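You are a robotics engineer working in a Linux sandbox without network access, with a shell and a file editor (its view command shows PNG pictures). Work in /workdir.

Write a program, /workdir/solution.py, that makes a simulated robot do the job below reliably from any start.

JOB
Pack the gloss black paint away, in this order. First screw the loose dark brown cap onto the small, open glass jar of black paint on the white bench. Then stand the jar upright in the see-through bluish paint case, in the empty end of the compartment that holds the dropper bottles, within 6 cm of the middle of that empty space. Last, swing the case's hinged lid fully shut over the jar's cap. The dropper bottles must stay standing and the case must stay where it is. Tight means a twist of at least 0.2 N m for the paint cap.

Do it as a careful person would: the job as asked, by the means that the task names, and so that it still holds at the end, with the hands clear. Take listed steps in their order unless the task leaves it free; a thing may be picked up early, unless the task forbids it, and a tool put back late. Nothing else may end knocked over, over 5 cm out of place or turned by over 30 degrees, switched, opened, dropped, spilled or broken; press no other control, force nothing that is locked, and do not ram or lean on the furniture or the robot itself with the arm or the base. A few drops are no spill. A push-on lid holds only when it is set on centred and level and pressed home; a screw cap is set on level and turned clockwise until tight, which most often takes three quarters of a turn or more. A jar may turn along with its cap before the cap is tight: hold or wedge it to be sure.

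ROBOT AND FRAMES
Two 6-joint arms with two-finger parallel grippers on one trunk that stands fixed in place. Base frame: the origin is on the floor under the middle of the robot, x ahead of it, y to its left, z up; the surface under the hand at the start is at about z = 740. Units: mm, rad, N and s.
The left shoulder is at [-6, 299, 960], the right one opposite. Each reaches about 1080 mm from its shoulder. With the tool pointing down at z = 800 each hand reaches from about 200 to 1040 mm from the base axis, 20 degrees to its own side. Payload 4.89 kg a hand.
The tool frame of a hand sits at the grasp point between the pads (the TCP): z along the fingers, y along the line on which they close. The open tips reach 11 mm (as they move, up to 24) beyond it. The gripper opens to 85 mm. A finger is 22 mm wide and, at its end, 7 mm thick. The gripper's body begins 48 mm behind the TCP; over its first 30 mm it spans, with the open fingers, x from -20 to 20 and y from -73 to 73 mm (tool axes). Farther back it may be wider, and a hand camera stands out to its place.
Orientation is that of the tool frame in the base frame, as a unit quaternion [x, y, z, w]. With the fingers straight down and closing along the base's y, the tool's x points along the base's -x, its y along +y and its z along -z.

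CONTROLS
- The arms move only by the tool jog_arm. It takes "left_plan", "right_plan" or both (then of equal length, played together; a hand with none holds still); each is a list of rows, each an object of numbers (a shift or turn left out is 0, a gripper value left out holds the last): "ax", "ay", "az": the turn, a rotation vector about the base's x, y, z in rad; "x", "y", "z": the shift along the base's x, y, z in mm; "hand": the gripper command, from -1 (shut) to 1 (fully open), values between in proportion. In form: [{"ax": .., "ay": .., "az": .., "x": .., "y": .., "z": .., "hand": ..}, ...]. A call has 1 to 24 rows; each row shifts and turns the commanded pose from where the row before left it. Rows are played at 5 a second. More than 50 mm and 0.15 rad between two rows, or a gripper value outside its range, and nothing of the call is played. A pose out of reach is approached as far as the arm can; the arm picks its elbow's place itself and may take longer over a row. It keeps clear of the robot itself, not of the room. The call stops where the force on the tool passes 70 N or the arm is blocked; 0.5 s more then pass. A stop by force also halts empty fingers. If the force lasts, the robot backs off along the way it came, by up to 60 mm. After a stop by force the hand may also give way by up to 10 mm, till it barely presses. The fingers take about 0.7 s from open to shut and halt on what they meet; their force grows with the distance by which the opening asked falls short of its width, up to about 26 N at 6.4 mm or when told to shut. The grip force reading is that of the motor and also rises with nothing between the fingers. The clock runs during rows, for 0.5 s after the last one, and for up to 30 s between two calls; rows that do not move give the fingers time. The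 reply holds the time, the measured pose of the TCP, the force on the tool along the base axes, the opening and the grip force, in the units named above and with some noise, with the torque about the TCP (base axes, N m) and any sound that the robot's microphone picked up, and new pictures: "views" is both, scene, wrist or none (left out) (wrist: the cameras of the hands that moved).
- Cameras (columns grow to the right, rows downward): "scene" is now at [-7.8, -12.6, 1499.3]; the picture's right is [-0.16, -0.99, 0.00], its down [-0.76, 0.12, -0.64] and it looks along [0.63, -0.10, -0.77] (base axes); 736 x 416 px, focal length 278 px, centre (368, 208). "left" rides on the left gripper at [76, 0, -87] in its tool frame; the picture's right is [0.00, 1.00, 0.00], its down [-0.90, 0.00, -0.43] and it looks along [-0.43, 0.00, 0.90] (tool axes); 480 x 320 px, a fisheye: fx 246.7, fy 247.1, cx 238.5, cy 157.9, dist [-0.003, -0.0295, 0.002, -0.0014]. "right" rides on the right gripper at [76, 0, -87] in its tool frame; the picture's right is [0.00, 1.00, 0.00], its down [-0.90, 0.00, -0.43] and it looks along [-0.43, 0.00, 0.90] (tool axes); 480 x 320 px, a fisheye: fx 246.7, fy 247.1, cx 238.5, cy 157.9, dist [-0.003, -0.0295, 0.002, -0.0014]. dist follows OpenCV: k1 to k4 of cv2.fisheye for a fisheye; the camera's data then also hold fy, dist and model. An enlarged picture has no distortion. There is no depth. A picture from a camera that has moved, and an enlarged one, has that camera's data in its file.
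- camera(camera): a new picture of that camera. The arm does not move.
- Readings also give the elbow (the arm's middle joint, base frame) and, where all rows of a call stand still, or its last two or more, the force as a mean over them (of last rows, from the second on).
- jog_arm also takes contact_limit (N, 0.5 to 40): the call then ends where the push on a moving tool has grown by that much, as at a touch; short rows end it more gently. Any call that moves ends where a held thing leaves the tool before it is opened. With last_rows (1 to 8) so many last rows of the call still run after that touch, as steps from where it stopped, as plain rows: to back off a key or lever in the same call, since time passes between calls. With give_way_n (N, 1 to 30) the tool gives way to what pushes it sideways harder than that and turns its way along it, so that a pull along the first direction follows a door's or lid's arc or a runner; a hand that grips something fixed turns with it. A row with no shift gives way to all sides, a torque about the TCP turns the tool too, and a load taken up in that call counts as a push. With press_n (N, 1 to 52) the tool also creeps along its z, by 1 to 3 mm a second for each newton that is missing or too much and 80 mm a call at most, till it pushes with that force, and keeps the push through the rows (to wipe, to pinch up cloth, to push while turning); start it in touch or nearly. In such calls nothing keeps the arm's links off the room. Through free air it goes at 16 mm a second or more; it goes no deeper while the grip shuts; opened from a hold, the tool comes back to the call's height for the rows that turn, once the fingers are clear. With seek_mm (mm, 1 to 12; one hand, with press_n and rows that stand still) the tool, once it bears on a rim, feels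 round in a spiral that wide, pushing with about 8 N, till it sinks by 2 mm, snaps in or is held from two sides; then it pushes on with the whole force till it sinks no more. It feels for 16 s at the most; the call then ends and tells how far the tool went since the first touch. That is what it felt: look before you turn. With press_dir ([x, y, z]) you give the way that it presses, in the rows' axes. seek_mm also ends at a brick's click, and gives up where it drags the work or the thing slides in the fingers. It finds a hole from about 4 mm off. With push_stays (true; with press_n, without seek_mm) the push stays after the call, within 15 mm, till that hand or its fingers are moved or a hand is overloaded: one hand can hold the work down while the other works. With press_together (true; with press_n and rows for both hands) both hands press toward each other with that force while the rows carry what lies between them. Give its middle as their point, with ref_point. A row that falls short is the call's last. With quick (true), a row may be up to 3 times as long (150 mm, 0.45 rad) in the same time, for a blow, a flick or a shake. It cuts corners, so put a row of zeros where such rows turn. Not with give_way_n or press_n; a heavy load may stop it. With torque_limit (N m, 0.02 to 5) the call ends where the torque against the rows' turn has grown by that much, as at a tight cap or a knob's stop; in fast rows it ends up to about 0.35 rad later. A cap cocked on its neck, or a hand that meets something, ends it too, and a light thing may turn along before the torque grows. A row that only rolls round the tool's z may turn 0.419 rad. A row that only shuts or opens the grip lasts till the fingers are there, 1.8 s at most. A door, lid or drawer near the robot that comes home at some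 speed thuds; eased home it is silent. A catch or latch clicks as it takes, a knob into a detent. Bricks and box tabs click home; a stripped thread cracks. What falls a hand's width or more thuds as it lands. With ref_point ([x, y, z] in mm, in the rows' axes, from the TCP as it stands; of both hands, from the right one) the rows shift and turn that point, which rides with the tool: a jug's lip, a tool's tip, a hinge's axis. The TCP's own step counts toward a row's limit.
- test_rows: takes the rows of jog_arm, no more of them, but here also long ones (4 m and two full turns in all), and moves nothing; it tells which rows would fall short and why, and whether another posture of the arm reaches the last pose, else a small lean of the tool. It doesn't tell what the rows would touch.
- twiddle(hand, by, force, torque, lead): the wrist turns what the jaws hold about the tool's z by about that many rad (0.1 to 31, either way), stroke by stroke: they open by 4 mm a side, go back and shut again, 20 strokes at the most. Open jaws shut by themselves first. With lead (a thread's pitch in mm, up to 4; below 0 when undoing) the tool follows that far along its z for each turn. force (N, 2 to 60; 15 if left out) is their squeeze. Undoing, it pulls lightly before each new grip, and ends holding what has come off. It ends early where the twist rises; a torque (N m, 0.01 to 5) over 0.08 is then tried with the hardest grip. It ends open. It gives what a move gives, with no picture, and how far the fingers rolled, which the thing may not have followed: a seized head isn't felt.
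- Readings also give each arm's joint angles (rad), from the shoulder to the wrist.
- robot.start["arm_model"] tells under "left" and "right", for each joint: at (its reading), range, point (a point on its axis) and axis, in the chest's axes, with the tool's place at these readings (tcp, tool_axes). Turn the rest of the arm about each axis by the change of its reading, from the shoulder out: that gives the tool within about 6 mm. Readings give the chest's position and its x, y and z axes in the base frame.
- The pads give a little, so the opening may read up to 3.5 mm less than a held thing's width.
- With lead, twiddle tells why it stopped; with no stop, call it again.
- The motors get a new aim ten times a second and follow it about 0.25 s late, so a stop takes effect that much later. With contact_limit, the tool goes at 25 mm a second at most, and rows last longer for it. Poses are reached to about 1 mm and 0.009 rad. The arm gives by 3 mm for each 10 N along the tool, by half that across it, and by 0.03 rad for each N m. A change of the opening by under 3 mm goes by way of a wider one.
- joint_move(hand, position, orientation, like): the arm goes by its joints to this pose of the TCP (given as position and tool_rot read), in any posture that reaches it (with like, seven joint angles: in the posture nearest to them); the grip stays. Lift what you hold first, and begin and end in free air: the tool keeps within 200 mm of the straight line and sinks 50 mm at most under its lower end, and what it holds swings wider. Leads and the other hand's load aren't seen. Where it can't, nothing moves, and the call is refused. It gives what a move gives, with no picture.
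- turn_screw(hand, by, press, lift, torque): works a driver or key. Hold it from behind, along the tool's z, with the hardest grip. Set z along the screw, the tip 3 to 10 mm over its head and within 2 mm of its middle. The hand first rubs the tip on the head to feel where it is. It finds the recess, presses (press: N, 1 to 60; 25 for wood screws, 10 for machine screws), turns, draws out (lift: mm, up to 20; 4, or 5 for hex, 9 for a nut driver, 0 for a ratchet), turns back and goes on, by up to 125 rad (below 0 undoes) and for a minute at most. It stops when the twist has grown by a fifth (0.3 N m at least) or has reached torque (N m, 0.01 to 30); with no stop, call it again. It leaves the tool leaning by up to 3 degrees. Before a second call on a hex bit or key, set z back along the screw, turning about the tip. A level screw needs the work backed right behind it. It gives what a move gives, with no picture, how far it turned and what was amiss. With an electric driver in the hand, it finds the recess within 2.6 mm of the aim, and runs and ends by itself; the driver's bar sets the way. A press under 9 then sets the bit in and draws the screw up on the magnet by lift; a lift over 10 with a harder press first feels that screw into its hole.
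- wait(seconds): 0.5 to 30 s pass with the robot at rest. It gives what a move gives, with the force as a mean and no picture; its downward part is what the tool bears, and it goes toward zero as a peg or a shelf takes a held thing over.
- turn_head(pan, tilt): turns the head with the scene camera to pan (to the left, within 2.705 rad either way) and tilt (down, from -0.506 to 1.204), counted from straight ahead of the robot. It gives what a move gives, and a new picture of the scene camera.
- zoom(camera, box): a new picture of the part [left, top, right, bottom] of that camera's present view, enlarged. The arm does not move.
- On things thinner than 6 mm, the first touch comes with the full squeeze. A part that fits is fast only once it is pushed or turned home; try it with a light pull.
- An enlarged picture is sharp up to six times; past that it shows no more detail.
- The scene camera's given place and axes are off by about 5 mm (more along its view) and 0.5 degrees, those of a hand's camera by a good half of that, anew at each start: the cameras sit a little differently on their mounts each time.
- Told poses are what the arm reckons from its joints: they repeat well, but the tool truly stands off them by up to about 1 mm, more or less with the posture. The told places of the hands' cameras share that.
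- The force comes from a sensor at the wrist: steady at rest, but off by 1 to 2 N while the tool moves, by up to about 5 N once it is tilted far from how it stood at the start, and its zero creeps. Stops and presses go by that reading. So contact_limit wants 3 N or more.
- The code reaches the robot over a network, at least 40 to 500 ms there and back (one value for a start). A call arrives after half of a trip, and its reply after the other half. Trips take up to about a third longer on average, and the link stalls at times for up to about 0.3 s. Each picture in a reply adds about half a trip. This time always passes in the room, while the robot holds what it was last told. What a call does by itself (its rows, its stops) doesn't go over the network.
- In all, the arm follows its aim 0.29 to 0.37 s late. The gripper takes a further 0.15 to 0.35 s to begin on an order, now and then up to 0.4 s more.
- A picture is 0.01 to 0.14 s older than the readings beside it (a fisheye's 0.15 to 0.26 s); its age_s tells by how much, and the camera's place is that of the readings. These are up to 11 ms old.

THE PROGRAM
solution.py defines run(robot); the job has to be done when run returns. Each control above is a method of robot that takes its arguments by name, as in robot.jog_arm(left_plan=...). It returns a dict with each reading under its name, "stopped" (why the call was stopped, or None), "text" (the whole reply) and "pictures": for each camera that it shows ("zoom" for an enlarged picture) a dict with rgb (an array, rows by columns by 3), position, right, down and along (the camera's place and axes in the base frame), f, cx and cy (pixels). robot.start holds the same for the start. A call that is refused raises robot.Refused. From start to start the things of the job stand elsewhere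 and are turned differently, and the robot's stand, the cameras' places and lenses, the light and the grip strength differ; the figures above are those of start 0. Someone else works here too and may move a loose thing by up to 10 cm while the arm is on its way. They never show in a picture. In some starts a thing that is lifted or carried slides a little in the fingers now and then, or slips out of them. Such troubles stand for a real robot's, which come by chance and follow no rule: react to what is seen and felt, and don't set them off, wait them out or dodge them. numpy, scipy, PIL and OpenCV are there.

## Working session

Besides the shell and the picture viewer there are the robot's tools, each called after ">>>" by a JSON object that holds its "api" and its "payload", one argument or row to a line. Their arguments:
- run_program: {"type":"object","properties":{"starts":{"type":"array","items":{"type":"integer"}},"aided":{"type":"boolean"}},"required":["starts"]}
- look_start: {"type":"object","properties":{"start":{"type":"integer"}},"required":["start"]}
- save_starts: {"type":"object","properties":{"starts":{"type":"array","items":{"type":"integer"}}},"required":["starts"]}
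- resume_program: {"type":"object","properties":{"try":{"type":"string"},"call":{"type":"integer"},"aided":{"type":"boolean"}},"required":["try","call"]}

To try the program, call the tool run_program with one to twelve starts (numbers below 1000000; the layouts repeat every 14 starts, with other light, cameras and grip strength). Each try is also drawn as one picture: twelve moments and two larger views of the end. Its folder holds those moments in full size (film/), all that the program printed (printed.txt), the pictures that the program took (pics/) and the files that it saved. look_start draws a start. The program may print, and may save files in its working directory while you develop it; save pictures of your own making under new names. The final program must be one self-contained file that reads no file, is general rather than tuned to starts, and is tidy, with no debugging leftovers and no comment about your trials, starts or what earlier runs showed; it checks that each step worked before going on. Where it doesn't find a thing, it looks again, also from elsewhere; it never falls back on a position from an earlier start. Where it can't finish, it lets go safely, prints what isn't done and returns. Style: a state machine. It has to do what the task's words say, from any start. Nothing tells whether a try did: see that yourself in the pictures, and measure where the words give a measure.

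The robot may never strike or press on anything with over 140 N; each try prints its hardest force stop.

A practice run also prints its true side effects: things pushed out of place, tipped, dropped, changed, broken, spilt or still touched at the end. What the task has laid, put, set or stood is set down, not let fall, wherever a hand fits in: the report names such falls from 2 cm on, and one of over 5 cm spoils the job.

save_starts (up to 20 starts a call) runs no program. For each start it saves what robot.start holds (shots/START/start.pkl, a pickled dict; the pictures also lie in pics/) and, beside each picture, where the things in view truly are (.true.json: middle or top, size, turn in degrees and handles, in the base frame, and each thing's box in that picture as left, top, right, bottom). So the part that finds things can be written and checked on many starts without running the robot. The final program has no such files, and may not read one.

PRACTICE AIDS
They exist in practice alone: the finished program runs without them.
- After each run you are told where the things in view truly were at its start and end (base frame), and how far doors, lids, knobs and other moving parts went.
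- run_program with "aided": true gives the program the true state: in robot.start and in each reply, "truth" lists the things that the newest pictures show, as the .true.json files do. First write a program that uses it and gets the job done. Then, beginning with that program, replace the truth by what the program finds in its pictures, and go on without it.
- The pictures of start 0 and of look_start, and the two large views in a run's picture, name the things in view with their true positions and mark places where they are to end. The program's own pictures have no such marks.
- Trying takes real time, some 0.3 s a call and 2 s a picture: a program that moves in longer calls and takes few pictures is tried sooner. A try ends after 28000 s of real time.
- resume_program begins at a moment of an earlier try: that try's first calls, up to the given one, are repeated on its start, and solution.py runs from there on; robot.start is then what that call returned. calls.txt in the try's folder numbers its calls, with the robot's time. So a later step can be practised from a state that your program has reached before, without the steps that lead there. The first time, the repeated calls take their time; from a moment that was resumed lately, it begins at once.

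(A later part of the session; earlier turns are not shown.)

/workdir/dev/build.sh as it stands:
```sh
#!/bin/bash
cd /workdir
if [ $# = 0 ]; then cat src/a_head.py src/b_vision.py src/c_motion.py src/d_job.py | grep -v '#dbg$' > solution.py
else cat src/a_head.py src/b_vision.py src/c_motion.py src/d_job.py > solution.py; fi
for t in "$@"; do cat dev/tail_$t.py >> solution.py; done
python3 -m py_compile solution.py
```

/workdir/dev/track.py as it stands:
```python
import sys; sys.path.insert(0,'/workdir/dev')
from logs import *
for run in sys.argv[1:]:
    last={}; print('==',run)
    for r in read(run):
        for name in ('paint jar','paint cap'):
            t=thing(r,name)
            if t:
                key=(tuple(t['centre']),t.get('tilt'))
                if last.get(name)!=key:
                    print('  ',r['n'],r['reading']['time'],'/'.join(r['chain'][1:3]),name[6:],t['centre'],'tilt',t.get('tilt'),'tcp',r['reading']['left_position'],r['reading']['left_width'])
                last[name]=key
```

```bash
cd /workdir; cat src/d_job.py; cat dev/tail_log.py dev/tail_fault.py
```

```text
# ---------------------------------------------------------------- the job

class Job:
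    """The state machine: each state does one step, checks it and returns the next state."""

    def __init__(self, robot):
        self.body = Body(robot)
        self.shift = None               # correction of the left camera's told place, in tool axes
        self.case_view = None           # the picture that the case was measured in, and the tool's axes then
        self.jar = self.cap = None      # where they last stood: the middle of the foot
        self.spot = None                # the middle of the case's empty end, on its floor
        self.misses = []                # places where a close look did not show what was expected
        self.held = self.held_edges = None      # the held cap's rim in the tool frame, and how it looked
        self.to_do = ["screw the cap on tight", "stand the jar in the case", "shut the lid"]

    def run(self):
        state, visits = self.find_case, Counter()
        try:
            while state:
                visits[state] += 1
                if visits[state] > 6:
                    raise Trouble(f"step {state.__name__} keeps failing")
                print(state.__name__, self.body.reading["time"])  #dbg
                try:
                    state = state()
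                except Slipped:
                    print("! slipped in", state.__name__, self.body.place("left"))  #dbg
                    state = self.find_capped_jar if self.body.load == HANG else self.survey
                    self.body.load = 0.0
            print("Done: the capped jar stands in the shut case.")
        except Trouble as trouble:
            self.let_go()
            print(f"Not done: {', '.join(self.to_do)} ({trouble}).")

    # ---- helpers

    def go(self, hand, place, axes, **options):
        stopped = self.body.travel(hand, place, axes, **options)
        if stopped:
            raise Trouble(f"the {hand} hand did not get there: {stopped}")

    def rise(self, height):
        place = self.body.place("left")
        self.body.move("left", at(place, max(height, place[2])), step=15)

    def holding(self, hand):
        return 28 < self.body.width(hand) < 36

    def in_case(self, place):
        return self.body.case.local(place)[1] < CASE_SIDE and apart(place, self.spot) < 110

    def left_picture(self, control, **arguments):
        data, = self.body.call(control, camera="left", **arguments)["pictures"].values()
        return Picture(data) if self.shift is None else Picture(data, self.body.axes("left") @ self.shift)

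    def best_yaw(self, pose_at, wanted, width=None, spare=(), skip=lambda yaw: False):
        """The yaw near wanted whose pose leaves the left arm room."""
        best = (-np.inf, None)
        for yaw in wanted + np.radians(np.arange(-180, 180, 10)):
            pose = pose_at(yaw)
            room = self.body.room("left", *pose, width, spare)
            if room > 2 and not skip(yaw) and abs(self.body.roll("left", *pose)) < ROLL_LIMIT:
                rear = max(0, self.body.case.local(pose[0])[0] - 40)
                best = max(best, (min(room, 20) - 6 * abs(yaw - wanted) - 0.15 * rear, yaw))
        if best[1] is None:
            raise Trouble("the left hand has no room where it is needed")
        return best[1]

    def look_down(self, place, wanted, skip=lambda yaw: False):
        """Bring the left camera straight over place and return an enlarged picture of it."""
        def pose_at(yaw):
            return at(place + CAMERA_OUT * heading(yaw), CASE_HOVER if self.in_case(place) else HOVER), tool_axes(yaw)

        yaw = self.best_yaw(pose_at, wanted, spare=("cap", "jar"), skip=skip)
        self.go("left", *pose_at(yaw), rest=2, spare=("cap", "jar"))
        whole = self.left_picture("camera")
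        low = np.maximum(whole.project(at(place, BENCH + 25)) - 60, 0).astype(int)
        return self.left_picture("zoom", box=np.r_[low, low + 120].tolist())

    def missed(self, place, state):
        self.misses.append(place)
        return state

    def sightings(self, views):
        """Small dark things (place, whether brown) seen from one view after another, doubtful ones last."""
        body, case = self.body, self.body.case
        for u, v in views:
            if not body.travel("left", case.world([u, v, BENCH + 280]), tool_axes(case.yaw), rest=2):
                things = dark_things(self.left_picture("camera"), case.world([u + 20, v, 0]), 280)
                print("  things", [(case.local(p)[:2].round().tolist(), b) for p, b in things])  #dbg
                things = [thing for thing in things if case.distance(thing[0]) > 6]
                yield sorted(things, key=lambda thing: sum(apart(thing[0], miss) < 20 for miss in self.misses))

    def note(self, name, place, height):
        self.body.loose[name] = (place[0], place[1], BENCH + height, JAR_RADIUS)
        return at(place, BENCH)

    def stroke(self):
        """The longest clockwise stroke (first yaw, angle) that the left hand has room for on the jar."""
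        place, step = at(self.jar, BENCH + HANG), np.radians(10)
        yaws = self.body.case.yaw + np.arange(18, -19, -1) * step
        free = [self.body.room("left", place, tool_axes(yaw), 50, ("jar", "cap")) > 5
                and abs(self.body.roll("left", place, tool_axes(yaw))) < ROLL_LIMIT for yaw in yaws]
        best = (0, 0, None)
        for first in range(len(yaws)):
            count = 0
            while count < 19 and first + count < len(yaws) and free[first + count]:
                count += 1
            best = max(best, (count, -abs(first + count / 2 - 18.5), yaws[first]), key=lambda b: b[:2])
        if best[0] < 3:
            raise Trouble("there is no room to turn the cap")
        return best[2], (best[0] - 1) * step

    def grasp_cap(self, top, wanted, name):
        """Shut the left fingers on the cap's upper part, level and centred; returns whether they hold it."""
        body = self.body
        place = top + (CAP_GRIP - CAP_HEIGHT) * UP
        hover = CASE_HOVER if self.in_case(top) else HOVER
        axes = tool_axes(self.best_yaw(lambda yaw: (place, tool_axes(yaw)), wanted, 50, (name, "bench")))
        body.grip("left", 50)
        self.go("left", at(place, hover), axes, spare=("cap", "jar"))
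        if not body.move("left", place, axes, step=5, contact_limit=5):
            body.settle("left", place, axes)
            body.grip("left", 0)
        print("  at", body.place("left"), body.width("left"))  #dbg
        if not self.holding("left"):
            body.grip("left", 50)
            self.rise(hover)
            return False
        body.loose.pop(name, None)
        return True

    def set_down(self, floor):
        """Lower the load till it stands, let go and rise; returns how far it had slid up in the fingers."""
        body = self.body
        place = at(body.place("left"), floor + body.load)
        if body.place("left")[2] > place[2] + 25:
            body.move("left", place + 25 * UP, step=15)
        body.move("left", place - 12 * UP, step=3, contact_limit=4)
        slide = place[2] - body.place("left")[2]
        print("  down", body.place("left"), round(slide, 1))  #dbg
        body.load = 0.0
        body.grip("left", 50)
        self.rise(CASE_HOVER if self.in_case(place) else HOVER)
        return slide

    def let_go(self):
        """Put down what is held and lift the hands clear, as far as that can be done."""
        body = self.body
        try:
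            if self.holding("right"):
                body.grip("right", 60)
                body.move("right", body.place("right") - 60 * body.axes("right")[:, 2], step=15)
            if body.load:
                here = body.place("left")
                place = self.spot if self.in_case(here) else self.jar if body.load == HANG else self.cap
                body.travel("left", at(place, max(here[2], HOVER)), body.axes("left"))
                self.set_down(place[2])
            if self.holding("left"):
                body.grip("left", 50)
            for hand in ("left", "right"):
                body.move(hand, at(body.place(hand), max(body.place(hand)[2], CASE_RIM + 100)), step=15)
        except (Trouble, Slipped):
            print("The hands could not be cleared.")

    # ---- states

    def find_case(self):
        """Spot the case with the head."""
        body = self.body
        self.go("right", RIGHT_REST, tool_axes(0))
        for pan in (body.reading["head pan, tilt"][0], 0.0, 0.7, -0.7):
            picture = Picture(body.call("turn_head", pan=pan, tilt=0.8)["pictures"]["scene"])
            body.case = search_case(picture, (600, 0), 700)
            if body.case:
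                return self.measure_case
        raise Trouble("the case is not to be seen")

    def measure_case(self):
        """Measure the case and its empty end from above."""
        body = self.body
        for u, v in ((-45, 0), (-45, 70), (-80, -40)):
            if body.travel("left", body.case.world([u, v, CASE_RIM + 260]), tool_axes(body.case.yaw), rest=2):
                continue
            picture = self.left_picture("camera")
            rough = search_case(picture, body.case.origin, 300)
            case = rough and fit_case(picture, rough)
            self.spot = case and empty_end(picture, case)
            if self.spot is not None:
                body.case, self.case_view = case, (picture.data, body.axes("left"))
                print("  case", case.origin.round(1), round(case.yaw, 3), self.spot.round(1))  #dbg
                return self.survey
        return self.find_case

    def survey(self):
        """Look over the bench for the jar and, unless it is in the hand, the cap."""
        body = self.body
        found = {"cap": self.cap} if body.load else {}
        if not body.load:
            body.grip("left", 85)
        first = len(self.misses) % 2
        for things in self.sightings(BENCH_VIEWS[first:] + BENCH_VIEWS[:first]):
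            for place, brown in things:
                if not self.in_case(place):
                    found.setdefault("cap" if brown else "jar", place)
            if len(found) == 2:
                self.jar = self.note("jar", found["jar"], JAR_HEIGHT)
                if body.load:
                    return self.set_cap
                self.cap = self.note("cap", found["cap"], CAP_HEIGHT)
                return self.calibrate if self.shift is None else self.take_cap
        raise Trouble(f"the {'cap' if 'jar' in found else 'jar'} is not to be seen")

    def calibrate(self):
        """Look into the jar from two sides, which tells how the left camera truly sits."""
        body = self.body
        looks = []
        for wanted in (0, np.pi / 2):
            picture = self.look_down(self.jar, body.case.yaw + wanted, skip=lambda yaw: any(
                abs(wrap(yaw - yaw_of(look[2]))) < 1.3 for look in looks))
            seen = see_jar(picture, self.jar)
            if seen is None:
                return self.missed(self.jar, self.survey)
            looks.append((*seen, body.axes("left"), picture.place[2] - seen[0][2]))
        (first, scale, axes, height), (second, _, other_axes, _) = looks
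        shift = np.r_[np.linalg.solve((axes - other_axes)[:2, :2], (second - first)[:2]), height * (1 - 1 / scale)]
        print("  shift", shift.round(2))  #dbg
        if np.linalg.norm(shift[:2]) > 11:
            return self.survey
        self.shift = shift
        self.jar = self.note("jar", first + axes @ shift, JAR_HEIGHT)
        data, view_axes = self.case_view
        spot = body.case.local(self.spot)
        body.case = fit_case(Picture(data, view_axes @ shift), body.case) or body.case
        self.spot = body.case.world(spot)
        print("  jar", self.jar.round(2), "case", body.case.origin.round(1), round(body.case.yaw, 3))  #dbg
        return self.take_cap

    def take_cap(self):
        """Take the loose cap and note how it sits in the fingers."""
        body = self.body
        wanted = self.stroke()[0]
        top = see_cap(self.look_down(self.cap, wanted), self.cap + CAP_HEIGHT * UP)
        print("  cap", top)  #dbg
        if top is None:
            return self.missed(self.cap, self.survey)
        self.cap = self.note("cap", top, CAP_HEIGHT)
        if not self.grasp_cap(top, wanted, "cap"):
            return self.survey
        self.held = body.axes("left").T @ (self.cap - body.place("left")) * [1, 0, 1]
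        self.held_edges = cap_edges(self.left_picture("camera"))
        body.load = CAP_GRIP
        self.rise(HOVER)
        return self.set_cap

    def put_cap_back(self):
        """The cap has slid in the fingers: stand it on the bench, to take it afresh."""
        body = self.body
        place = self.cap + CAP_GRIP * UP
        yaw = self.best_yaw(lambda yaw: (place, tool_axes(yaw)), yaw_of(body.axes("left")), 50, ("bench",))
        self.go("left", at(place, HOVER), tool_axes(yaw), spare=("jar",))
        self.set_down(BENCH)
        return self.take_cap

    def set_cap(self):
        """Lower the cap over the jar's neck; the depth that it sinks to tells that it is on."""
        body = self.body
        yaw = self.stroke()[0]
        seen = see_jar(self.look_down(self.jar, yaw), self.jar)
        slide = cap_edges(self.left_picture("camera")) - self.held_edges
        print("  jar", seen, "edges", slide.round(2), body.width("left"))  #dbg
        if np.abs(slide).max() > 1.5:
            print("! slid", slide)  #dbg
            return self.put_cap_back
        if seen is None:
            return self.missed(self.jar, self.survey)
        self.jar, axes = self.note("jar", seen[0], JAR_HEIGHT), tool_axes(yaw)
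        on_rim = self.jar + JAR_HEIGHT * UP - axes @ self.held
        self.go("left", at(on_rim, HOVER), axes, spare=("jar",))
        body.move("left", on_rim + 4 * UP, axes, step=4)
        body.settle("left", on_rim + 3 * UP, axes)
        if abs(cap_edges(self.left_picture("camera")) - self.held_edges)[1] > 1.5:
            print("! slid late")  #dbg
            self.rise(HOVER)
            return self.put_cap_back
        print("  err", (body.place("left") - on_rim).round(2))  #dbg
        touched = body.move("left", body.place("left") - (SEAT_DEPTH + 7) * UP, step=2, contact_limit=4)
        print("  touch", bool(touched), (body.place("left") - on_rim).round(2), body.width("left"))  #dbg
        if touched and abs(body.place("left")[2] - on_rim[2]) < 2:
            body.jog("left", [{"x": 0.0}] * 2, press_n=8, seek_mm=3)
            print("! seek", (body.place("left") - on_rim).round(2))  #dbg
        if touched and abs(on_rim[2] - body.place("left")[2] - SEAT_DEPTH) < 2.5:
            return self.screw_cap
        print("! not seated")  #dbg
        self.rise(HOVER)
        return self.set_cap

    def screw_cap(self):
        """Run the cap down its thread, pressing the jar on the bench, till the jar turns along."""
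        body = self.body
        self.jar, body.load = at(body.place("left"), BENCH), 0.0
        body.loose.clear()
        first, angle = self.stroke()
        height = body.place("left")[2]
        for count in range(int(6 / angle) + 1):
            if count:
                place = body.place("left")
                body.grip("left", 50)
                back = angle / 2 + wrap(first - angle / 2 - yaw_of(body.axes("left")))
                rows = int(abs(back) / 0.4) + 1
                body.jog("left", [{"az": back / rows}] * rows)
                body.settle("left", place, tool_axes(first), within=0.6)
                body.grip("left", 0)
            if not self.holding("left"):
                return self.find_capped_jar
            rows = int(np.ceil(angle / 0.2))
            body.jog("left", [{"az": -angle / rows}] * rows, press_n=12, torque_limit=0.25)
            print("  stroke", round(angle, 2), body.reading["stopped"], body.place("left"), body.reading["left_ft_torque"], body.width("left"))  #dbg
            body.jog("left", [{"z": 0.3 * body.reading["left_contact_force"][2]}])
        print("  sunk", round(height - body.place("left")[2], 1))  #dbg
        if abs(body.place("left")[2] - BENCH - HANG) > 2:
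            raise Trouble("the cap does not run down its thread")
        self.jar, body.load = at(body.place("left"), BENCH), HANG
        return self.carry_jar

    def find_capped_jar(self):
        """The capped jar is not in the fingers: look for it on the bench and in the case."""
        body = self.body
        below = body.place("left")
        self.rise(CASE_HOVER)
        body.grip("left", 85)
        self.go("right", RIGHT_REST, tool_axes(0))
        views = [tuple(body.case.local(below)[:2] + (20, 0))] + BENCH_VIEWS
        for things in self.sightings(views):
            if things:
                place = min((thing[0] for thing in things), key=lambda place: (
                    sum(apart(place, miss) < 20 for miss in self.misses), apart(place, below)))
                self.jar = at(place, CASE_FLOOR if self.in_case(place) else BENCH)
                return self.take_jar
        raise Trouble("the jar slipped out of the fingers and is not to be seen")

    def take_jar(self):
        """Take the standing jar by its cap."""
        body = self.body
        wanted = body.case.yaw - np.pi / 2
        top = see_cap(self.look_down(self.jar, wanted), self.jar + CAPPED_HEIGHT * UP)
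        print("  capped", top)  #dbg
        if top is None or not self.grasp_cap(top, wanted, "jar"):
            return self.missed(self.jar, self.find_capped_jar)
        self.jar, body.load = top - CAPPED_HEIGHT * UP, HANG
        return self.carry_jar

    def meeting(self):
        """Where the right hand holds the jar, its tool's axes there, and where it waits."""
        case = self.body.case
        yaw = case.yaw + np.radians(60)
        axes = tool_axes(yaw, np.radians(60))
        place = at(self.spot - 15 * case.u, CASE_RIM + 58)
        return place, axes, place - 8 * axes[:, 2] - 70 * heading(yaw)

    def carry_jar(self):
        """Bring the jar, low over the bench, to the right hand above the case's empty end."""
        body, case = self.body, self.body.case
        place, hold, waiting = self.meeting()
        top, axes = place + (HANG - 11) * UP, tool_axes(yaw_of(hold) + np.pi + 0.25)
        if self.in_case(self.jar):
            self.rise(top[2])
        body.grip("right", 60)
        self.go("right", waiting, hold)
        if not self.in_case(self.jar):
            self.rise(BENCH + HANG + 12)
            self.go("left", case.world([case.local(top)[0], CASE_SIDE + 85, BENCH + HANG + 12]), axes, step=25)
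            self.rise(top[2])
        self.go("left", top, axes, step=25)
        return self.tighten

    def tighten(self):
        """Hold the jar with the right hand and twist the cap, step by step, till the wrist feels it tight."""
        body = self.body
        _, hold, waiting = self.meeting()
        place, axes = body.place("left"), body.axes("left")
        goal = place - (HANG - 11) * UP - 8 * hold[:, 2]
        body.move("right", goal, hold, step=15)
        body.settle("right", goal, hold, within=0.6)
        zero = body.call("wait", seconds=0.5)["left_ft_torque"][2]
        body.grip("right", 0)
        print("  hold", body.width("right"))  #dbg
        held, twist = self.holding("right"), 0.0
        for count in range(10 if held else 0):
            if count:
                body.grip("left", 44)
                body.move("left", place, axes)
                body.grip("left", 0)
            twist = turned = 0.0
            while twist < TIGHT_TWIST and turned < 0.7:
                step = float(np.clip((TIGHT_TWIST - twist) / 2, 0.02, 0.08))
                body.jog("left", [{"az": -step / 2}] * 2 + [{"x": 0.0}] * 3)
                turned += step
                twist = body.reading["left_ft_torque"][2] - zero
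            print("  twist", round(twist, 3), round(turned, 2), body.reading["right_ft_torque"], body.width("left"), body.width("right"))  #dbg
            if twist >= TIGHT_TWIST:
                break
        body.grip("right", 60)
        body.move("right", waiting, hold, step=25)
        if not held:
            body.load = CAP_GRIP
            return self.survey
        if twist < TIGHT_TWIST:
            raise Trouble("the cap does not come tight")
        self.to_do = ["stand the jar in the case", "shut the lid"]
        return self.stand_jar

    def stand_jar(self):
        """Stand the jar in the case's empty end and see that it stands there."""
        body = self.body
        yaw = body.case.yaw - np.pi / 2
        body.move("left", at(self.spot, body.place("left")[2]), tool_axes(yaw))
        self.jar = self.spot
        if self.set_down(CASE_FLOOR) > 3.5:     # held so deep, the fingers may have rubbed on the glass
            print("! deep")  #dbg
            return self.take_jar
        top = see_cap(self.look_down(self.spot, yaw), self.spot + CAPPED_HEIGHT * UP)
        print("  stands", top)  #dbg
        if top is None:
            return self.find_capped_jar
        self.to_do = ["shut the lid"]
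        return self.shut_lid

    def shut_lid(self):
        """Take the lid's edge loosely between the right fingers and lead it down."""
        body, case = self.body, self.body.case
        gap = 56
        angles = np.linspace(LID_OPEN - 0.09, np.radians(10), 25)

        def pose(angle, v, back=0):
            axes = turn(-np.clip(np.pi / 2 - angle, -0.1, 0.6) * case.v) @ tool_axes(case.yaw + np.pi / 2)
            edge = case.world([CASE_BACK - LID_LENGTH * np.cos(angle), v, CASE_RIM + LID_LENGTH * np.sin(angle)])
            return edge - (gap / 2 - 6) * axes[:, 1] + (4 - back) * axes[:, 2], axes

        def room(v):
            poses = [pose(angles[0], v, 55)] + [pose(angle, v) for angle in angles[::4]]
            return min(40, *(body.room("right", *each, gap, ("case",)) for each in poses))

        self.go("left", case.world([-60, 380, BENCH + 300]), tool_axes(case.yaw))
        v = max((-70, -100, -130, -160), key=room)
        print("  v", v, room(v))  #dbg
        body.grip("right", gap)
        self.go("right", *pose(angles[0], v, 55))
        if body.move("right", *pose(angles[0], v), step=5, contact_limit=5):
            body.move("right", *pose(angles[0], v, 55))
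            return self.shut_lid
        stopped = body.follow("right", [pose(angle, v) for angle in angles[1:]])
        if stopped:
            raise Trouble(f"the lid does not swing: {stopped}")
        body.move("right", body.place("right") - 40 * case.u, step=4)
        print("  out", body.reading.get("heard"))  #dbg
        body.move("right", body.place("right") + 60 * UP)
        return self.press_lid

    def press_lid(self):
        """Press the lid home near its catches; the height at which it is met tells that it is shut."""
        body, case = self.body, self.body.case
        case.lid = 0.0
        axes = tool_axes(case.yaw + np.pi / 2)
        places = case.world([(CASE_FRONT + 15, v, CASE_RIM + FINGER_TIP + 4.5) for v in (0, -50, -100, -150)])
        place = max(places, key=lambda place: min(40, *(body.room("right", place + z * UP, axes, 2, ("case",))
                                                       for z in (0, 150))))
        body.grip("right", 2)
        self.go("right", place + 30 * UP, axes)
        touched = body.move("right", place - 8 * UP, axes, step=2, contact_limit=12)
        ajar = body.place("right")[2] - place[2]
        print("  press", bool(touched), round(ajar, 1), body.reading.get("heard"))  #dbg
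        body.move("right", place + 150 * UP)
        if not touched:
            case.lid = LID_OPEN
            return self.shut_lid
        return self.press_lid if ajar > 2.5 else None


def run(robot):
    Job(robot).run()


# ======== dev log
import pickle as _pickle, sys as _sys
_call, _init = Body.call, Body.__init__
def _note(self, reply):
    for t in reply.get('truth', []):
        self.seen[(t['name'], 'centre' if 'centre' in t else 'top')] = t
def _new_init(self, robot):
    _init(self, robot); self.seen = {}; self.count = 0; _note(self, robot.start)
def _new_call(self, control, **arguments):
    reply = _call(self, control, **arguments)
    self.count += 1; _note(self, reply)
    frame, chain = _sys._getframe(1), []
    while frame:
        if isinstance(frame.f_locals.get('self'), Job): chain.append(frame.f_code.co_name)
        frame = frame.f_back
    rec = {k: v for k, v in reply.items() if k not in ('pictures',)}
    rec.update(n=self.count, control=control, arguments=arguments, chain=chain[::-1], reading={k: v for k, v in self.reading.items() if k not in ('pictures', 'truth', 'text', 'arm_model')})
    if reply.get('pictures'):
        rec['pictures'] = {c: dict(p, rgb=cv2.imencode('.png', p['rgb'])[1]) for c, p in reply['pictures'].items()}
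    with open('log.pkl', 'ab') as f: _pickle.dump(rec, f)
    return reply
Body.call, Body.__init__ = _new_call, _new_init
import builtins as _b
def print(*a):
    with open('dbg.txt', 'a') as f: _b.print(*a, file=f)
    if str(a[0]).startswith(('Not', 'Done', '!')): _b.print(*a)


# ======== dev faults: FAULTS maps the jar's start yaw (tells the layout) to (state, nth moving call, kind)
_call2 = Body.call
_fault = {'n': 0, 'done': False}
def _fault_call(self, control, **arguments):
    frame, chain = _sys._getframe(1), []
    while frame:
        if isinstance(frame.f_locals.get('self'), Job): chain.append(frame.f_code.co_name)
        frame = frame.f_back
    key = round(self.robot.start['left_position'][0], 1)
    plan = FAULTS.get(key) or FAULTS.get('all')
    if plan and not _fault['done'] and plan[0] in chain and 'left_plan' in arguments:
        _fault['n'] += 1
        if _fault['n'] == plan[1]:
            _fault['done'] = True
            rows = [dict(r) for r in arguments['left_plan']]
            k = min(len(rows) - 1, int(len(rows) * plan[2]))
            rows = rows[:k + 1]; rows[max(k - 2, 0)]['hand'] = 0.05
            self.robot.jog_arm(left_plan=rows)
            print('! fault at', plan, key)
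            return _call2(self, 'jog_arm', left_plan=[{'hand': -1.0}])
    return _call2(self, control, **arguments)
Body.call = _fault_call
```

```bash
cd /workdir; dev/build.sh log && echo ok; ls runs
```

```text
ok
002_start0
003_start11
004_start11
005_start11
006_start11
007_start11
008_start11
009_start10
010_start11
011_start0
011_start1
011_start13
011_start2
011_start4
011_start5
011_start6
011_start8
012_start16
012_start20
012_start22
013_start101
013_start202
013_start303
013_start404
013_start505
013_start606
013_start707
013_start808
014_start1001
014_start1002
014_start1003
014_start1004
014_start1005
014_start1006
014_start1007
014_start1008
014_start1009
014_start1010
014_start1011
014_start1012
```

>>> {"api": "run_program", "payload": {
  "starts": [1001,5,13,2,1,12],
  "aided": true
}}

```text
start 1001: the program ran to its end; ended at 159 s after 87 calls; force stops 0; side effects: none; picture: runs/015_start1001/film.png
truly, at the start (base frame, mm): paint jar middle [378.0, 614.0, 763.0], turned 149.0 degrees; paint case top [456.0, 285.0, 744.0], turned 180.0 degrees; paint case lid middle [561.0, 285.0, 948.0], turned to 100.0 degrees (shut 0.0, open 100.0); dropper bottle middle [468.0, 110.0, 784.0], turned -180.0 degrees; dropper bottle middle [495.0, 110.0, 784.0], turned -180.0 degrees; dropper bottle middle [441.0, 110.0, 784.0], turned -180.0 degrees; dropper bottle middle [522.0, 110.0, 784.0], turned -180.0 degrees; dropper bottle middle [468.0, 137.0, 784.0], turned -180.0 degrees; dropper bottle middle [441.0, 137.0, 784.0], turned -180.0 degrees; dropper bottle middle [388.0, 110.0, 784.0], turned -180.0 degrees; dropper bottle middle [468.0, 163.0, 784.0], turned -180.0 degrees; dropper bottle middle [388.0, 137.0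, 784.0], turned -180.0 degrees; dropper bottle middle [495.0, 164.0, 784.0], turned -180.0 degrees; dropper bottle middle [441.0, 163.0, 784.0], turned -180.0 degrees; dropper bottle middle [522.0, 164.0, 784.0], turned -180.0 degrees; dropper bottle middle [415.0, 163.0, 784.0], turned -180.0 degrees
truly, at the end (base frame, mm): paint jar middle [459.0, 416.0, 767.0], turned 48.0 degrees; paint case top [456.0, 285.0, 744.0], turned 180.0 degrees; paint case lid middle [417.0, 285.0, 826.0], turned to -0.0 degrees (shut 0.0, open 100.0); dropper bottle middle [388.0, 244.0, 784.0], turned -180.0 degrees; dropper bottle middle [388.0, 217.0, 784.0], turned -180.0 degrees; dropper bottle middle [388.0, 271.0, 784.0], turned -180.0 degrees; dropper bottle middle [414.0, 244.0, 784.0], turned -180.0 degrees; dropper bottle middle [414.0, 217.0, 784.0], turned -180.0 degrees; paint case middle [421.0, 285.0, 784.0], turned 180.0 degrees; dropper bottle middle [388.0, 163.0, 784.0], turned -180.0 degrees; dropper bottle middle [414.0, 271.0, 784.0], turned -180.0 degrees; dropper bottle middle [414.0, 190.0, 784.0], turned -180.0 degrees; dropper bottle middle [388.0, 324.0, 784.0], turned -180.0 degrees; dropper bottle middle [415.0, 163.0, 784.0], turned -180.0 degrees; dropper bottle middle [388.0, 137.0, 784.0], turned -180.0 degrees; dropper bottle middle [441.0, 217.0, 784.0], turned -180.0 degrees
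truly, parts that move: paint case lid turns from 0 (shut) to 100 (open) degrees: 100 at the start, -0 to 100 on the way, -0 at the end; airbrush trigger slides from 0 (shut) to 4 (open) mm: -0 at the start, -0 to -0 on the way, -0 at the end; pressure knob turns from 0 (shut) to 240 (open) degrees: 120 at the start, 120 to 120 on the way, 120 at the end
Done: the capped jar stands in the shut case.

start 5: the program ran to its end; ended at 192 s after 99 calls; force stops 0; side effects: none; picture: runs/015_start5/film.png
truly, at the start (base frame, mm): paint jar middle [636.0, 98.0, 763.0], turned -25.0 degrees; paint case top [560.0, -156.0, 744.0], turned 135.0 degrees; paint case lid middle [634.0, -231.0, 948.0], turned to 100.0 degrees (shut 0.0, open 100.0)
truly, at the end (base frame, mm): paint jar middle [654.0, -67.0, 767.0], turned -85.0 degrees; paint case top [560.0, -156.0, 744.0], turned 135.0 degrees; paint case lid middle [531.0, -128.0, 826.0], turned to -0.0 degrees (shut 0.0, open 100.0); dropper bottle middle [501.0, -118.0, 784.0], turned 135.0 degrees; dropper bottle middle [482.0, -137.0, 784.0], turned 135.0 degrees; dropper bottle middle [539.0, -80.0, 784.0], turned 135.0 degrees; paint case middle [534.0, -131.0, 784.0], turned 135.0 degrees; dropper bottle middle [463.0, -156.0, 784.0], turned 135.0 degrees; dropper bottle middle [520.0, -137.0, 784.0], turned 135.0 degrees; dropper bottle middle [558.0, -61.0, 784.0], turned 135.0 degrees; dropper bottle middle [501.0, -156.0, 784.0], turned 135.0 degrees; dropper bottle middle [558.0, -99.0, 784.0], turned 135.0 degrees; dropper bottle middle [482.0, -175.0, 784.0], turned 135.0 degrees; dropper bottle middle [577.0, -80.0, 784.0], turned 135.0 degrees; dropper bottle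 middle [539.0, -156.0, 784.0], turned 135.0 degrees; dropper bottle middle [558.0, -137.0, 784.0], turned 135.0 degrees
truly, parts that move: paint case lid turns from 0 (shut) to 100 (open) degrees: 100 at the start, -0 to 100 on the way, -0 at the end; airbrush trigger slides from 0 (shut) to 4 (open) mm: -0 at the start, -0 to -0 on the way, -0 at the end
Done: the capped jar stands in the shut case.

start 13: the program ran to its end; ended at 185 s after 105 calls; force stops 0; side effects: none; picture: runs/015_start13/film.png
truly, at the start (base frame, mm): paint jar middle [456.0, 467.0, 763.0], turned -35.0 degrees; paint case lid middle [611.0, 235.0, 948.0], turned to 100.0 degrees (shut 0.0, open 100.0)
truly, at the end (base frame, mm): paint jar middle [509.0, 362.0, 767.0], turned 73.0 degrees; paint case top [506.0, 235.0, 744.0], turned 180.0 degrees; paint case lid middle [467.0, 235.0, 826.0], turned to -0.0 degrees (shut 0.0, open 100.0); dropper bottle middle [438.0, 221.0, 784.0], turned -180.0 degrees; dropper bottle middle [438.0, 194.0, 784.0], turned -180.0 degrees; dropper bottle middle [438.0, 274.0, 784.0], turned -180.0 degrees; dropper bottle middle [438.0, 167.0, 784.0], turned -180.0 degrees; paint case middle [471.0, 235.0, 784.0], turned 180.0 degrees; dropper bottle middle [464.0, 221.0, 784.0], turned -180.0 degrees; dropper bottle middle [438.0, 301.0, 784.0], turned -180.0 degrees; dropper bottle middle [464.0, 194.0, 784.0], turned -180.0 degrees; dropper bottle middle [464.0, 274.0, 784.0], turned -180.0 degrees; dropper bottle middle [464.0, 167.0, 784.0], turned -180.0 degrees; dropper bottle middle [464.0, 301.0, 784.0], turned -180.0 degrees; dropper bottle middle [491.0, 221.0, 784.0], turned -180.0 degrees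; dropper bottle middle [491.0, 247.0, 784.0], turned -180.0 degrees
truly, parts that move: paint case lid turns from 0 (shut) to 100 (open) degrees: 100 at the start, -0 to 100 on the way, -0 at the end; airbrush trigger slides from 0 (shut) to 4 (open) mm: -0 at the start, -0 to -0 on the way, -0 at the end
Done: the capped jar stands in the shut case.

start 2: the program ran to its end; ended at 179 s after 100 calls; force stops 0; side effects: none; picture: runs/015_start2/film.png
truly, at the start (base frame, mm): paint jar middle [831.0, 339.0, 763.0], turned 157.0 degrees; paint case top [595.0, -121.0, 744.0], turned 135.0 degrees; paint case lid middle [669.0, -195.0, 948.0], turned to 100.0 degrees (shut 0.0, open 100.0)
truly, at the end (base frame, mm): paint jar middle [691.0, -29.0, 767.0], turned 58.0 degrees; paint case top [595.0, -121.0, 744.0], turned 135.0 degrees; paint case lid middle [567.0, -93.0, 826.0], turned to -0.0 degrees (shut 0.0, open 100.0); dropper bottle middle [536.0, -83.0, 784.0], turned 135.0 degrees; dropper bottle middle [517.0, -102.0, 784.0], turned 135.0 degrees; dropper bottle middle [574.0, -45.0, 784.0], turned 135.0 degrees; paint case middle [570.0, -96.0, 784.0], turned 135.0 degrees; dropper bottle middle [498.0, -121.0, 784.0], turned 135.0 degrees; dropper bottle middle [593.0, -26.0, 784.0], turned 135.0 degrees; dropper bottle middle [555.0, -102.0, 784.0], turned 135.0 degrees; dropper bottle middle [536.0, -121.0, 784.0], turned 135.0 degrees; dropper bottle middle [593.0, -64.0, 784.0], turned 135.0 degrees; dropper bottle middle [517.0, -140.0, 784.0], turned 135.0 degrees; dropper bottle middle [612.0, -45.0, 784.0], turned 135.0 degrees; dropper bottle middle [574.0, -120.0, 784.0], turned 135.0 degrees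; dropper bottle middle [593.0, -102.0, 784.0], turned 135.0 degrees
truly, parts that move: paint case lid turns from 0 (shut) to 100 (open) degrees: 100 at the start, -0 to 100 on the way, -0 at the end; airbrush trigger slides from 0 (shut) to 4 (open) mm: -0 at the start, -0 to -0 on the way, -0 at the end
! slid [5.  6.6]
Done: the capped jar stands in the shut case.

start 1: the program ran to its end; ended at 168 s after 113 calls; force stops 0; side effects: none; picture: runs/015_start1/film.png
truly, at the start (base frame, mm): paint jar middle [946.0, 215.0, 763.0], turned -148.0 degrees; paint case top [560.0, -156.0, 744.0], turned 135.0 degrees; paint case lid middle [634.0, -231.0, 948.0], turned to 100.0 degrees (shut 0.0, open 100.0); dropper bottle middle [501.0, -270.0, 784.0], turned 135.0 degrees; dropper bottle middle [482.0, -251.0, 784.0], turned 135.0 degrees; dropper bottle middle [520.0, -251.0, 784.0], turned 135.0 degrees; dropper bottle middle [501.0, -232.0, 784.0], turned 135.0 degrees; dropper bottle middle [463.0, -270.0, 784.0], turned 135.0 degrees; dropper bottle middle [520.0, -288.0, 784.0], turned 135.0 degrees; dropper bottle middle [539.0, -269.0, 784.0], turned 135.0 degrees; dropper bottle middle [463.0, -232.0, 784.0], turned 135.0 degrees; dropper bottle middle [482.0, -213.0, 784.0], turned 135.0 degrees; dropper bottle middle [539.0, -232.0, 784.0], turned 135.0 degrees; dropper bottle middle [520.0, -213.0, 784.0], turned 135.0 degrees; dropper bottle middle [444.0, -251.0, 784.0], turned 135.0 degrees; dropper bottle middle [558.0, -250.0, 784.0], turned 135.0 degrees
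truly, at the end (base frame, mm): paint jar middle [888.0, 188.0, 763.0], turned -57.0 degrees; paint case top [560.0, -156.0, 744.0], turned 135.0 degrees; paint case lid middle [634.0, -231.0, 948.0], turned to 100.0 degrees (shut 0.0, open 100.0); paint cap middle [888.0, 188.0, 784.0], turned -56.0 degrees; paint stirrer middle [898.0, 28.0, 742.0], turned -137.0 degrees; paint stirrer middle [930.0, 10.0, 742.0], turned -131.0 degrees; spare mixing cup middle [905.0, -78.0, 759.0], turned -95.0 degrees; airbrush middle [1122.0, 139.0, 827.0], turned -121.0 degrees; airbrush holder middle [1115.0, 164.0, 791.0], turned -135.0 degrees; dropper bottle middle [558.0, -61.0, 784.0], turned 135.0 degrees; dropper bottle middle [577.0, -80.0, 784.0], turned 135.0 degrees; spare mixing cup middle [976.0, -99.0, 759.0], turned -135.0 degrees; dropper bottle middle [596.0, -99.0, 784.0], turned 135.0 degrees; dropper bottle middle [615.0, -118.0, 784.0], turned 135.0 degrees; spare mixing cup middle [905.0, -141.0, 759.0], turned -55.0 degrees; dropper bottle middle [634.0, -137.0, 784.0], turned 135.0 degrees
truly, parts that move: paint case lid turns from 0 (shut) to 100 (open) degrees: 100 at the start, 100 to 100 on the way, 100 at the end; airbrush trigger slides from 0 (shut) to 4 (open) mm: -0 at the start, -0 to -0 on the way, -0 at the end; pressure knob turns from 0 (shut) to 240 (open) degrees: 120 at the start, 120 to 120 on the way, 120 at the end; compressor switch turns from -14 (shut) to 14 (open) degrees: -14 at the start, -14 to -14 on the way, -14 at the end
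! not seated
! slid [-8.   5.6]
! slid [15.1 34.4]
! slid [-21.6  46.1]
Not done: screw the cap on tight, stand the jar in the case, shut the lid (step take_cap keeps failing).

start 12: the program ran to its end; ended at 192 s after 97 calls; force stops 0; side effects: none; picture: runs/015_start12/film.png
truly, at the start (base frame, mm): paint jar middle [709.0, 33.0, 763.0], turned -76.0 degrees; paint case top [560.0, -156.0, 744.0], turned 135.0 degrees; paint case lid middle [634.0, -231.0, 948.0], turned to 100.0 degrees (shut 0.0, open 100.0)
truly, at the end (base frame, mm): paint jar middle [656.0, -64.0, 767.0], turned 6.0 degrees; paint case top [560.0, -156.0, 744.0], turned 135.0 degrees; paint case lid middle [531.0, -128.0, 826.0], turned to -0.0 degrees (shut 0.0, open 100.0); dropper bottle middle [501.0, -118.0, 784.0], turned 135.0 degrees; dropper bottle middle [539.0, -80.0, 784.0], turned 135.0 degrees; dropper bottle middle [482.0, -137.0, 784.0], turned 135.0 degrees; paint case middle [534.0, -131.0, 784.0], turned 135.0 degrees; dropper bottle middle [558.0, -61.0, 784.0], turned 135.0 degrees; dropper bottle middle [463.0, -156.0, 784.0], turned 135.0 degrees; dropper bottle middle [520.0, -137.0, 784.0], turned 135.0 degrees; dropper bottle middle [558.0, -99.0, 784.0], turned 135.0 degrees; dropper bottle middle [501.0, -156.0, 784.0], turned 135.0 degrees; dropper bottle middle [577.0, -80.0, 784.0], turned 135.0 degrees; dropper bottle middle [482.0, -175.0, 784.0], turned 135.0 degrees; dropper bottle middle [558.0, -137.0, 784.0], turned 135.0 degrees; dropper bottle middle [539.0, -156.0, 784.0], turned 135.0 degrees
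truly, parts that move: paint case lid turns from 0 (shut) to 100 (open) degrees: 100 at the start, -0 to 100 on the way, -0 at the end; airbrush trigger slides from 0 (shut) to 4 (open) mm: -0 at the start, -0 to -0 on the way, -0 at the end
Done: the capped jar stands in the shut case.
```

```bash
cd /workdir; cat runs/015_start1/dbg.txt; python3 dev/track.py 015_start1 | head -80; cat dev/logs.py
```

```text
find_case 0.0
  case score 0.241
measure_case 3.2
  case score 0.217
  rim 1.0 0.88 1.0 -4.0
  free 78.0 190.0
  case [ 561.  -160.1    0. ] -0.792 [656.3 -66.  744. ]
survey 9.2
  things [([6.0, 533.0], False), ([-13.0, 471.0], True), ([116.0, 559.0], False)]
calibrate 15.8
  shift [ 1.36 -0.42 -1.03]
  rim 1.0 0.88 1.0 -3.5
  jar [945.48 215.1  740.  ] case [ 559.7 -159.4    0. ] -0.792
take_cap 26.8
  cap [890.17229869 184.11198697 757.        ]
  at [890.7 183.5 766.6] 32.9
set_cap 46.6
  jar (array([945.19180849, 215.15173628, 771.        ]), np.float64(0.997210913956206)) edges [0.1 0. ] 32.9
  err [-0.36  0.28  2.6 ]
  touch False [  0.34  -0.32 -15.6 ] 32.9
! not seated
set_cap 63.0
  jar None edges [-8.   5.6] 32.9
! slid [-8.   5.6]
put_cap_back 65.2
  down [890.4 183.9 798.2] -31.7
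take_cap 74.0
  cap None
survey 75.9
  things [([-196.0, 501.0], False), ([-1.0, 477.0], True), ([-194.0, 170.0], False), ([29.0, 538.0], False), ([-196.0, 88.0], False)]
take_cap 82.0
  cap [888.13049585 187.56704245 757.        ]
  at [888.  187.4 766.7] 32.4
set_cap 97.3
  jar None edges [0. 0.] 32.4
survey 100.0
  things [([91.0, 377.0], False), ([92.0, 421.0], False), ([107.0, 308.0], False), ([108.0, 492.0], False)]
set_cap 104.8
  jar None edges [15.1 34.4] 31.3
! slid [15.1 34.4]
put_cap_back 110.0
  down [888.1 187.2 773.6] -7.1
take_cap 120.0
  cap [888.38054181 188.84353857 757.        ]
  at [888.6 188.9 766.2] 32.0
set_cap 133.6
  jar None edges [-21.6  46.1] 32.0
! slid [-21.6  46.1]
put_cap_back 136.1
  down [887.9 189.3 766. ] 0.5
take_cap 146.7
  cap None
survey 149.2
  things [([-196.0, 501.0], False), ([-6.0, 477.0], True), ([-194.0, 170.0], False), ([30.0, 537.0], False), ([-196.0, 88.0], False)]
take_cap 155.4
  cap None
survey 159.6
  things [([-11.0, 479.0], True), ([115.0, 558.0], False)]
Not done: screw the cap on tight, stand the jar in the case, shut the lid (step take_cap keeps failing).
== 015_start1
   1 1.9 find_case/go jar [946.0, 215.0, 763.0] tilt 0 tcp [360.5, 144.9, 1267.2] 85.1
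   6 15.8 survey/sightings cap [891.0, 184.0, 748.0] tilt 0 tcp [800.1, 167.0, 1019.9] 85.1
   26 44.5 take_cap/grasp_cap cap [891.0, 184.0, 749.0] tilt 0 tcp [890.7, 183.5, 766.6] 32.9
   28 46.6 take_cap/rise cap [891.0, 184.0, 807.0] tilt 0 tcp [890.4, 183.6, 824.8] 32.9
   29 48.8 set_cap/look_down cap [966.0, 289.0, 807.0] tilt 0 tcp [965.6, 288.7, 824.7] 32.9
   33 51.7 set_cap/go cap [946.0, 215.0, 808.0] tilt 1 tcp [944.9, 214.5, 825.2] 32.9
   34 53.2 set_cap cap [946.0, 216.0, 800.0] tilt 0 tcp [944.9, 215.5, 817.6] 32.9
   35 54.2 set_cap cap [946.0, 216.0, 799.0] tilt 0 tcp [945.0, 215.5, 816.6] 32.9
   36 55.2 set_cap cap [946.0, 215.0, 799.0] tilt 1 tcp [944.8, 214.3, 816.7] 32.9
   37 56.3 set_cap cap [947.0, 215.0, 799.0] tilt 0 tcp [945.7, 215.3, 817.3] 32.9
   38 57.4 set_cap cap [946.0, 216.0, 799.0] tilt 0 tcp [944.7, 215.4, 816.5] 32.9
   39 58.4 set_cap cap [946.0, 216.0, 798.0] tilt 0 tcp [944.7, 215.3, 816.2] 32.9
   41 61.5 set_cap cap [946.0, 215.0, 785.0] tilt 0 tcp [945.4, 214.7, 798.0] 32.9
   42 63.0 set_cap/rise jar [946.0, 215.0, 790.0] tilt 0 tcp [945.6, 214.8, 824.7] 32.9
   42 63.0 set_cap/rise cap [946.0, 215.0, 811.0] tilt 0 tcp [945.6, 214.8, 824.7] 32.9
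   43 65.2 set_cap/look_down jar [966.0, 289.0, 791.0] tilt 0 tcp [965.0, 288.5, 825.3] 32.9
   43 65.2 set_cap/look_down cap [966.0, 289.0, 812.0] tilt 0 tcp [965.0, 288.5, 825.3] 32.9
   47 68.0 put_cap_back/go jar [891.0, 184.0, 791.0] tilt 0 tcp [890.2, 183.5, 825.4] 32.9
   47 68.0 put_cap_back/go cap [891.0, 184.0, 812.0] tilt 0 tcp [890.2, 183.5, 825.4] 32.9
   48 69.7 put_cap_back/set_down jar [891.0, 184.0, 763.0] tilt 0 tcp [890.2, 183.9, 798.1] 32.9
   48 69.7 put_cap_back/set_down cap [891.0, 184.0, 784.0] tilt 0 tcp [890.2, 183.9, 798.1] 32.9
   49 71.0 put_cap_back/set_down cap [891.0, 184.0, 785.0] tilt 0 tcp [890.4, 183.9, 798.2] 32.9
   50 72.6 put_cap_back/set_down cap [891.0, 184.0, 784.0] tilt 0 tcp [890.2, 183.9, 797.7] 50.4
   64 95.2 take_cap/grasp_cap jar [889.0, 187.0, 763.0] tilt 0 tcp [888.0, 187.4, 766.7] 32.4
   64 95.2 take_cap/grasp_cap cap [889.0, 187.0, 785.0] tilt 0 tcp [888.0, 187.4, 766.7] 32.4
   66 97.3 take_cap/rise jar [889.0, 187.0, 821.0] tilt 0 tcp [888.0, 187.3, 824.7] 32.4
   66 97.3 take_cap/rise cap [889.0, 187.0, 842.0] tilt 0 tcp [888.0, 187.3, 824.7] 32.4
   67 100.0 set_cap/look_down jar [833.0, 385.0, 821.0] tilt 0 tcp [832.5, 385.3, 824.7] 32.4
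   67 100.0 set_cap/look_down cap [833.0, 385.0, 842.0] tilt 0 tcp [832.5, 385.3, 824.7] 32.4
   71 104.8 survey/sightings jar [801.0, 166.0, 1010.0] tilt 0 tcp [800.2, 166.2, 1020.1] 31.3
   71 104.8 survey/sightings cap [801.0, 166.0, 1031.0] tilt 0 tcp [800.2, 166.2, 1020.1] 31.3
   73 110.0 set_cap/look_down jar [899.0, 117.0, 814.0] tilt 0 tcp [898.3, 117.4, 824.4] 31.3
   73 110.0 set_cap/look_down cap [898.0, 117.0, 836.0] tilt 0 tcp [898.3, 117.4, 824.4] 31.3
   75 110.0 set_cap/look_down cap [898.0, 118.0, 836.0] tilt 0 tcp [898.3, 117.4, 824.4] 31.3
   76 110.0 set_cap/left_picture cap [898.0, 117.0, 835.0] tilt 0 tcp [898.3, 117.4, 824.4] 31.3
   77 112.7 put_cap_back/go jar [889.0, 188.0, 816.0] tilt 0 tcp [888.5, 187.9, 825.8] 31.3
   77 112.7 put_cap_back/go cap [889.0, 188.0, 837.0] tilt 0 tcp [888.5, 187.9, 825.8] 31.3
   78 114.3 put_cap_back/set_down jar [889.0, 188.0, 781.0] tilt 0 tcp [888.7, 187.6, 791.5] 31.3
   78 114.3 put_cap_back/set_down cap [889.0, 188.0, 802.0] tilt 0 tcp [888.7, 187.6, 791.5] 31.3
   79 116.8 put_cap_back/set_down jar [889.0, 188.0, 763.0] tilt 0 tcp [888.1, 187.2, 773.6] 31.3
   79 116.8 put_cap_back/set_down cap [889.0, 188.0, 784.0] tilt 0 tcp [888.1, 187.2, 773.6] 31.3
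   90 133.6 take_cap/rise jar [888.0, 188.0, 822.0] tilt 0 tcp [888.7, 188.9, 825.0] 32.0
   90 133.6 take_cap/rise cap [889.0, 188.0, 843.0] tilt 0 tcp [888.7, 188.9, 825.0] 32.0
   91 136.1 set_cap/look_down jar [899.0, 115.0, 822.0] tilt 0 tcp [899.0, 116.1, 825.0] 32.0
   91 136.1 set_cap/look_down cap [899.0, 115.0, 843.0] tilt 0 tcp [899.0, 116.1, 825.0] 32.0
   95 138.6 put_cap_back/go jar [888.0, 188.0, 822.0] tilt 0 tcp [887.8, 189.0, 824.7] 32.0
   95 138.6 put_cap_back/go cap [888.0, 188.0, 843.0] tilt 0 tcp [887.8, 189.0, 824.7] 32.0
   96 140.2 put_cap_back/set_down jar [888.0, 188.0, 789.0] tilt 0 tcp [887.5, 189.3, 792.1] 32.0
   96 140.2 put_cap_back/set_down cap [888.0, 188.0, 810.0] tilt 0 tcp [887.5, 189.3, 792.1] 32.0
   97 143.3 put_cap_back/set_down jar [888.0, 188.0, 763.0] tilt 0 tcp [887.9, 189.3, 766.0] 32.0
   97 143.3 put_cap_back/set_down cap [888.0, 188.0, 784.0] tilt 0 tcp [887.9, 189.3, 766.0] 32.0
import pickle, cv2, numpy as np, glob
def read(run):
    d = run if '/' in run else sorted(glob.glob(f'/workdir/runs/{run}*'))[0]
    out = []
    with open(d + '/log.pkl', 'rb') as f:
        while True:
            try: r = pickle.load(f)
            except EOFError: break
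            out.append(r)
    return out
def pic(r):
    p = dict(next(iter(r['pictures'].values()))); p['rgb'] = cv2.imdecode(p['rgb'], 1); return p
def thing(r, name):
    for t in r.get('truth', []):
        if t['name'] == name and 'centre' in t: return t
def ns():
    n = {}
    exec(''.join(open(f'/workdir/src/{p}.py').read() for p in ('a_head', 'b_vision', 'c_motion', 'd_job')), n)
    return n
def label(im, text):
    im = np.ascontiguousarray(im[:, :, ::-1]).astype(np.uint8)
    cv2.putText(im, text, (4, 18), 0, 0.6, (0, 255, 255), 2); return im
```

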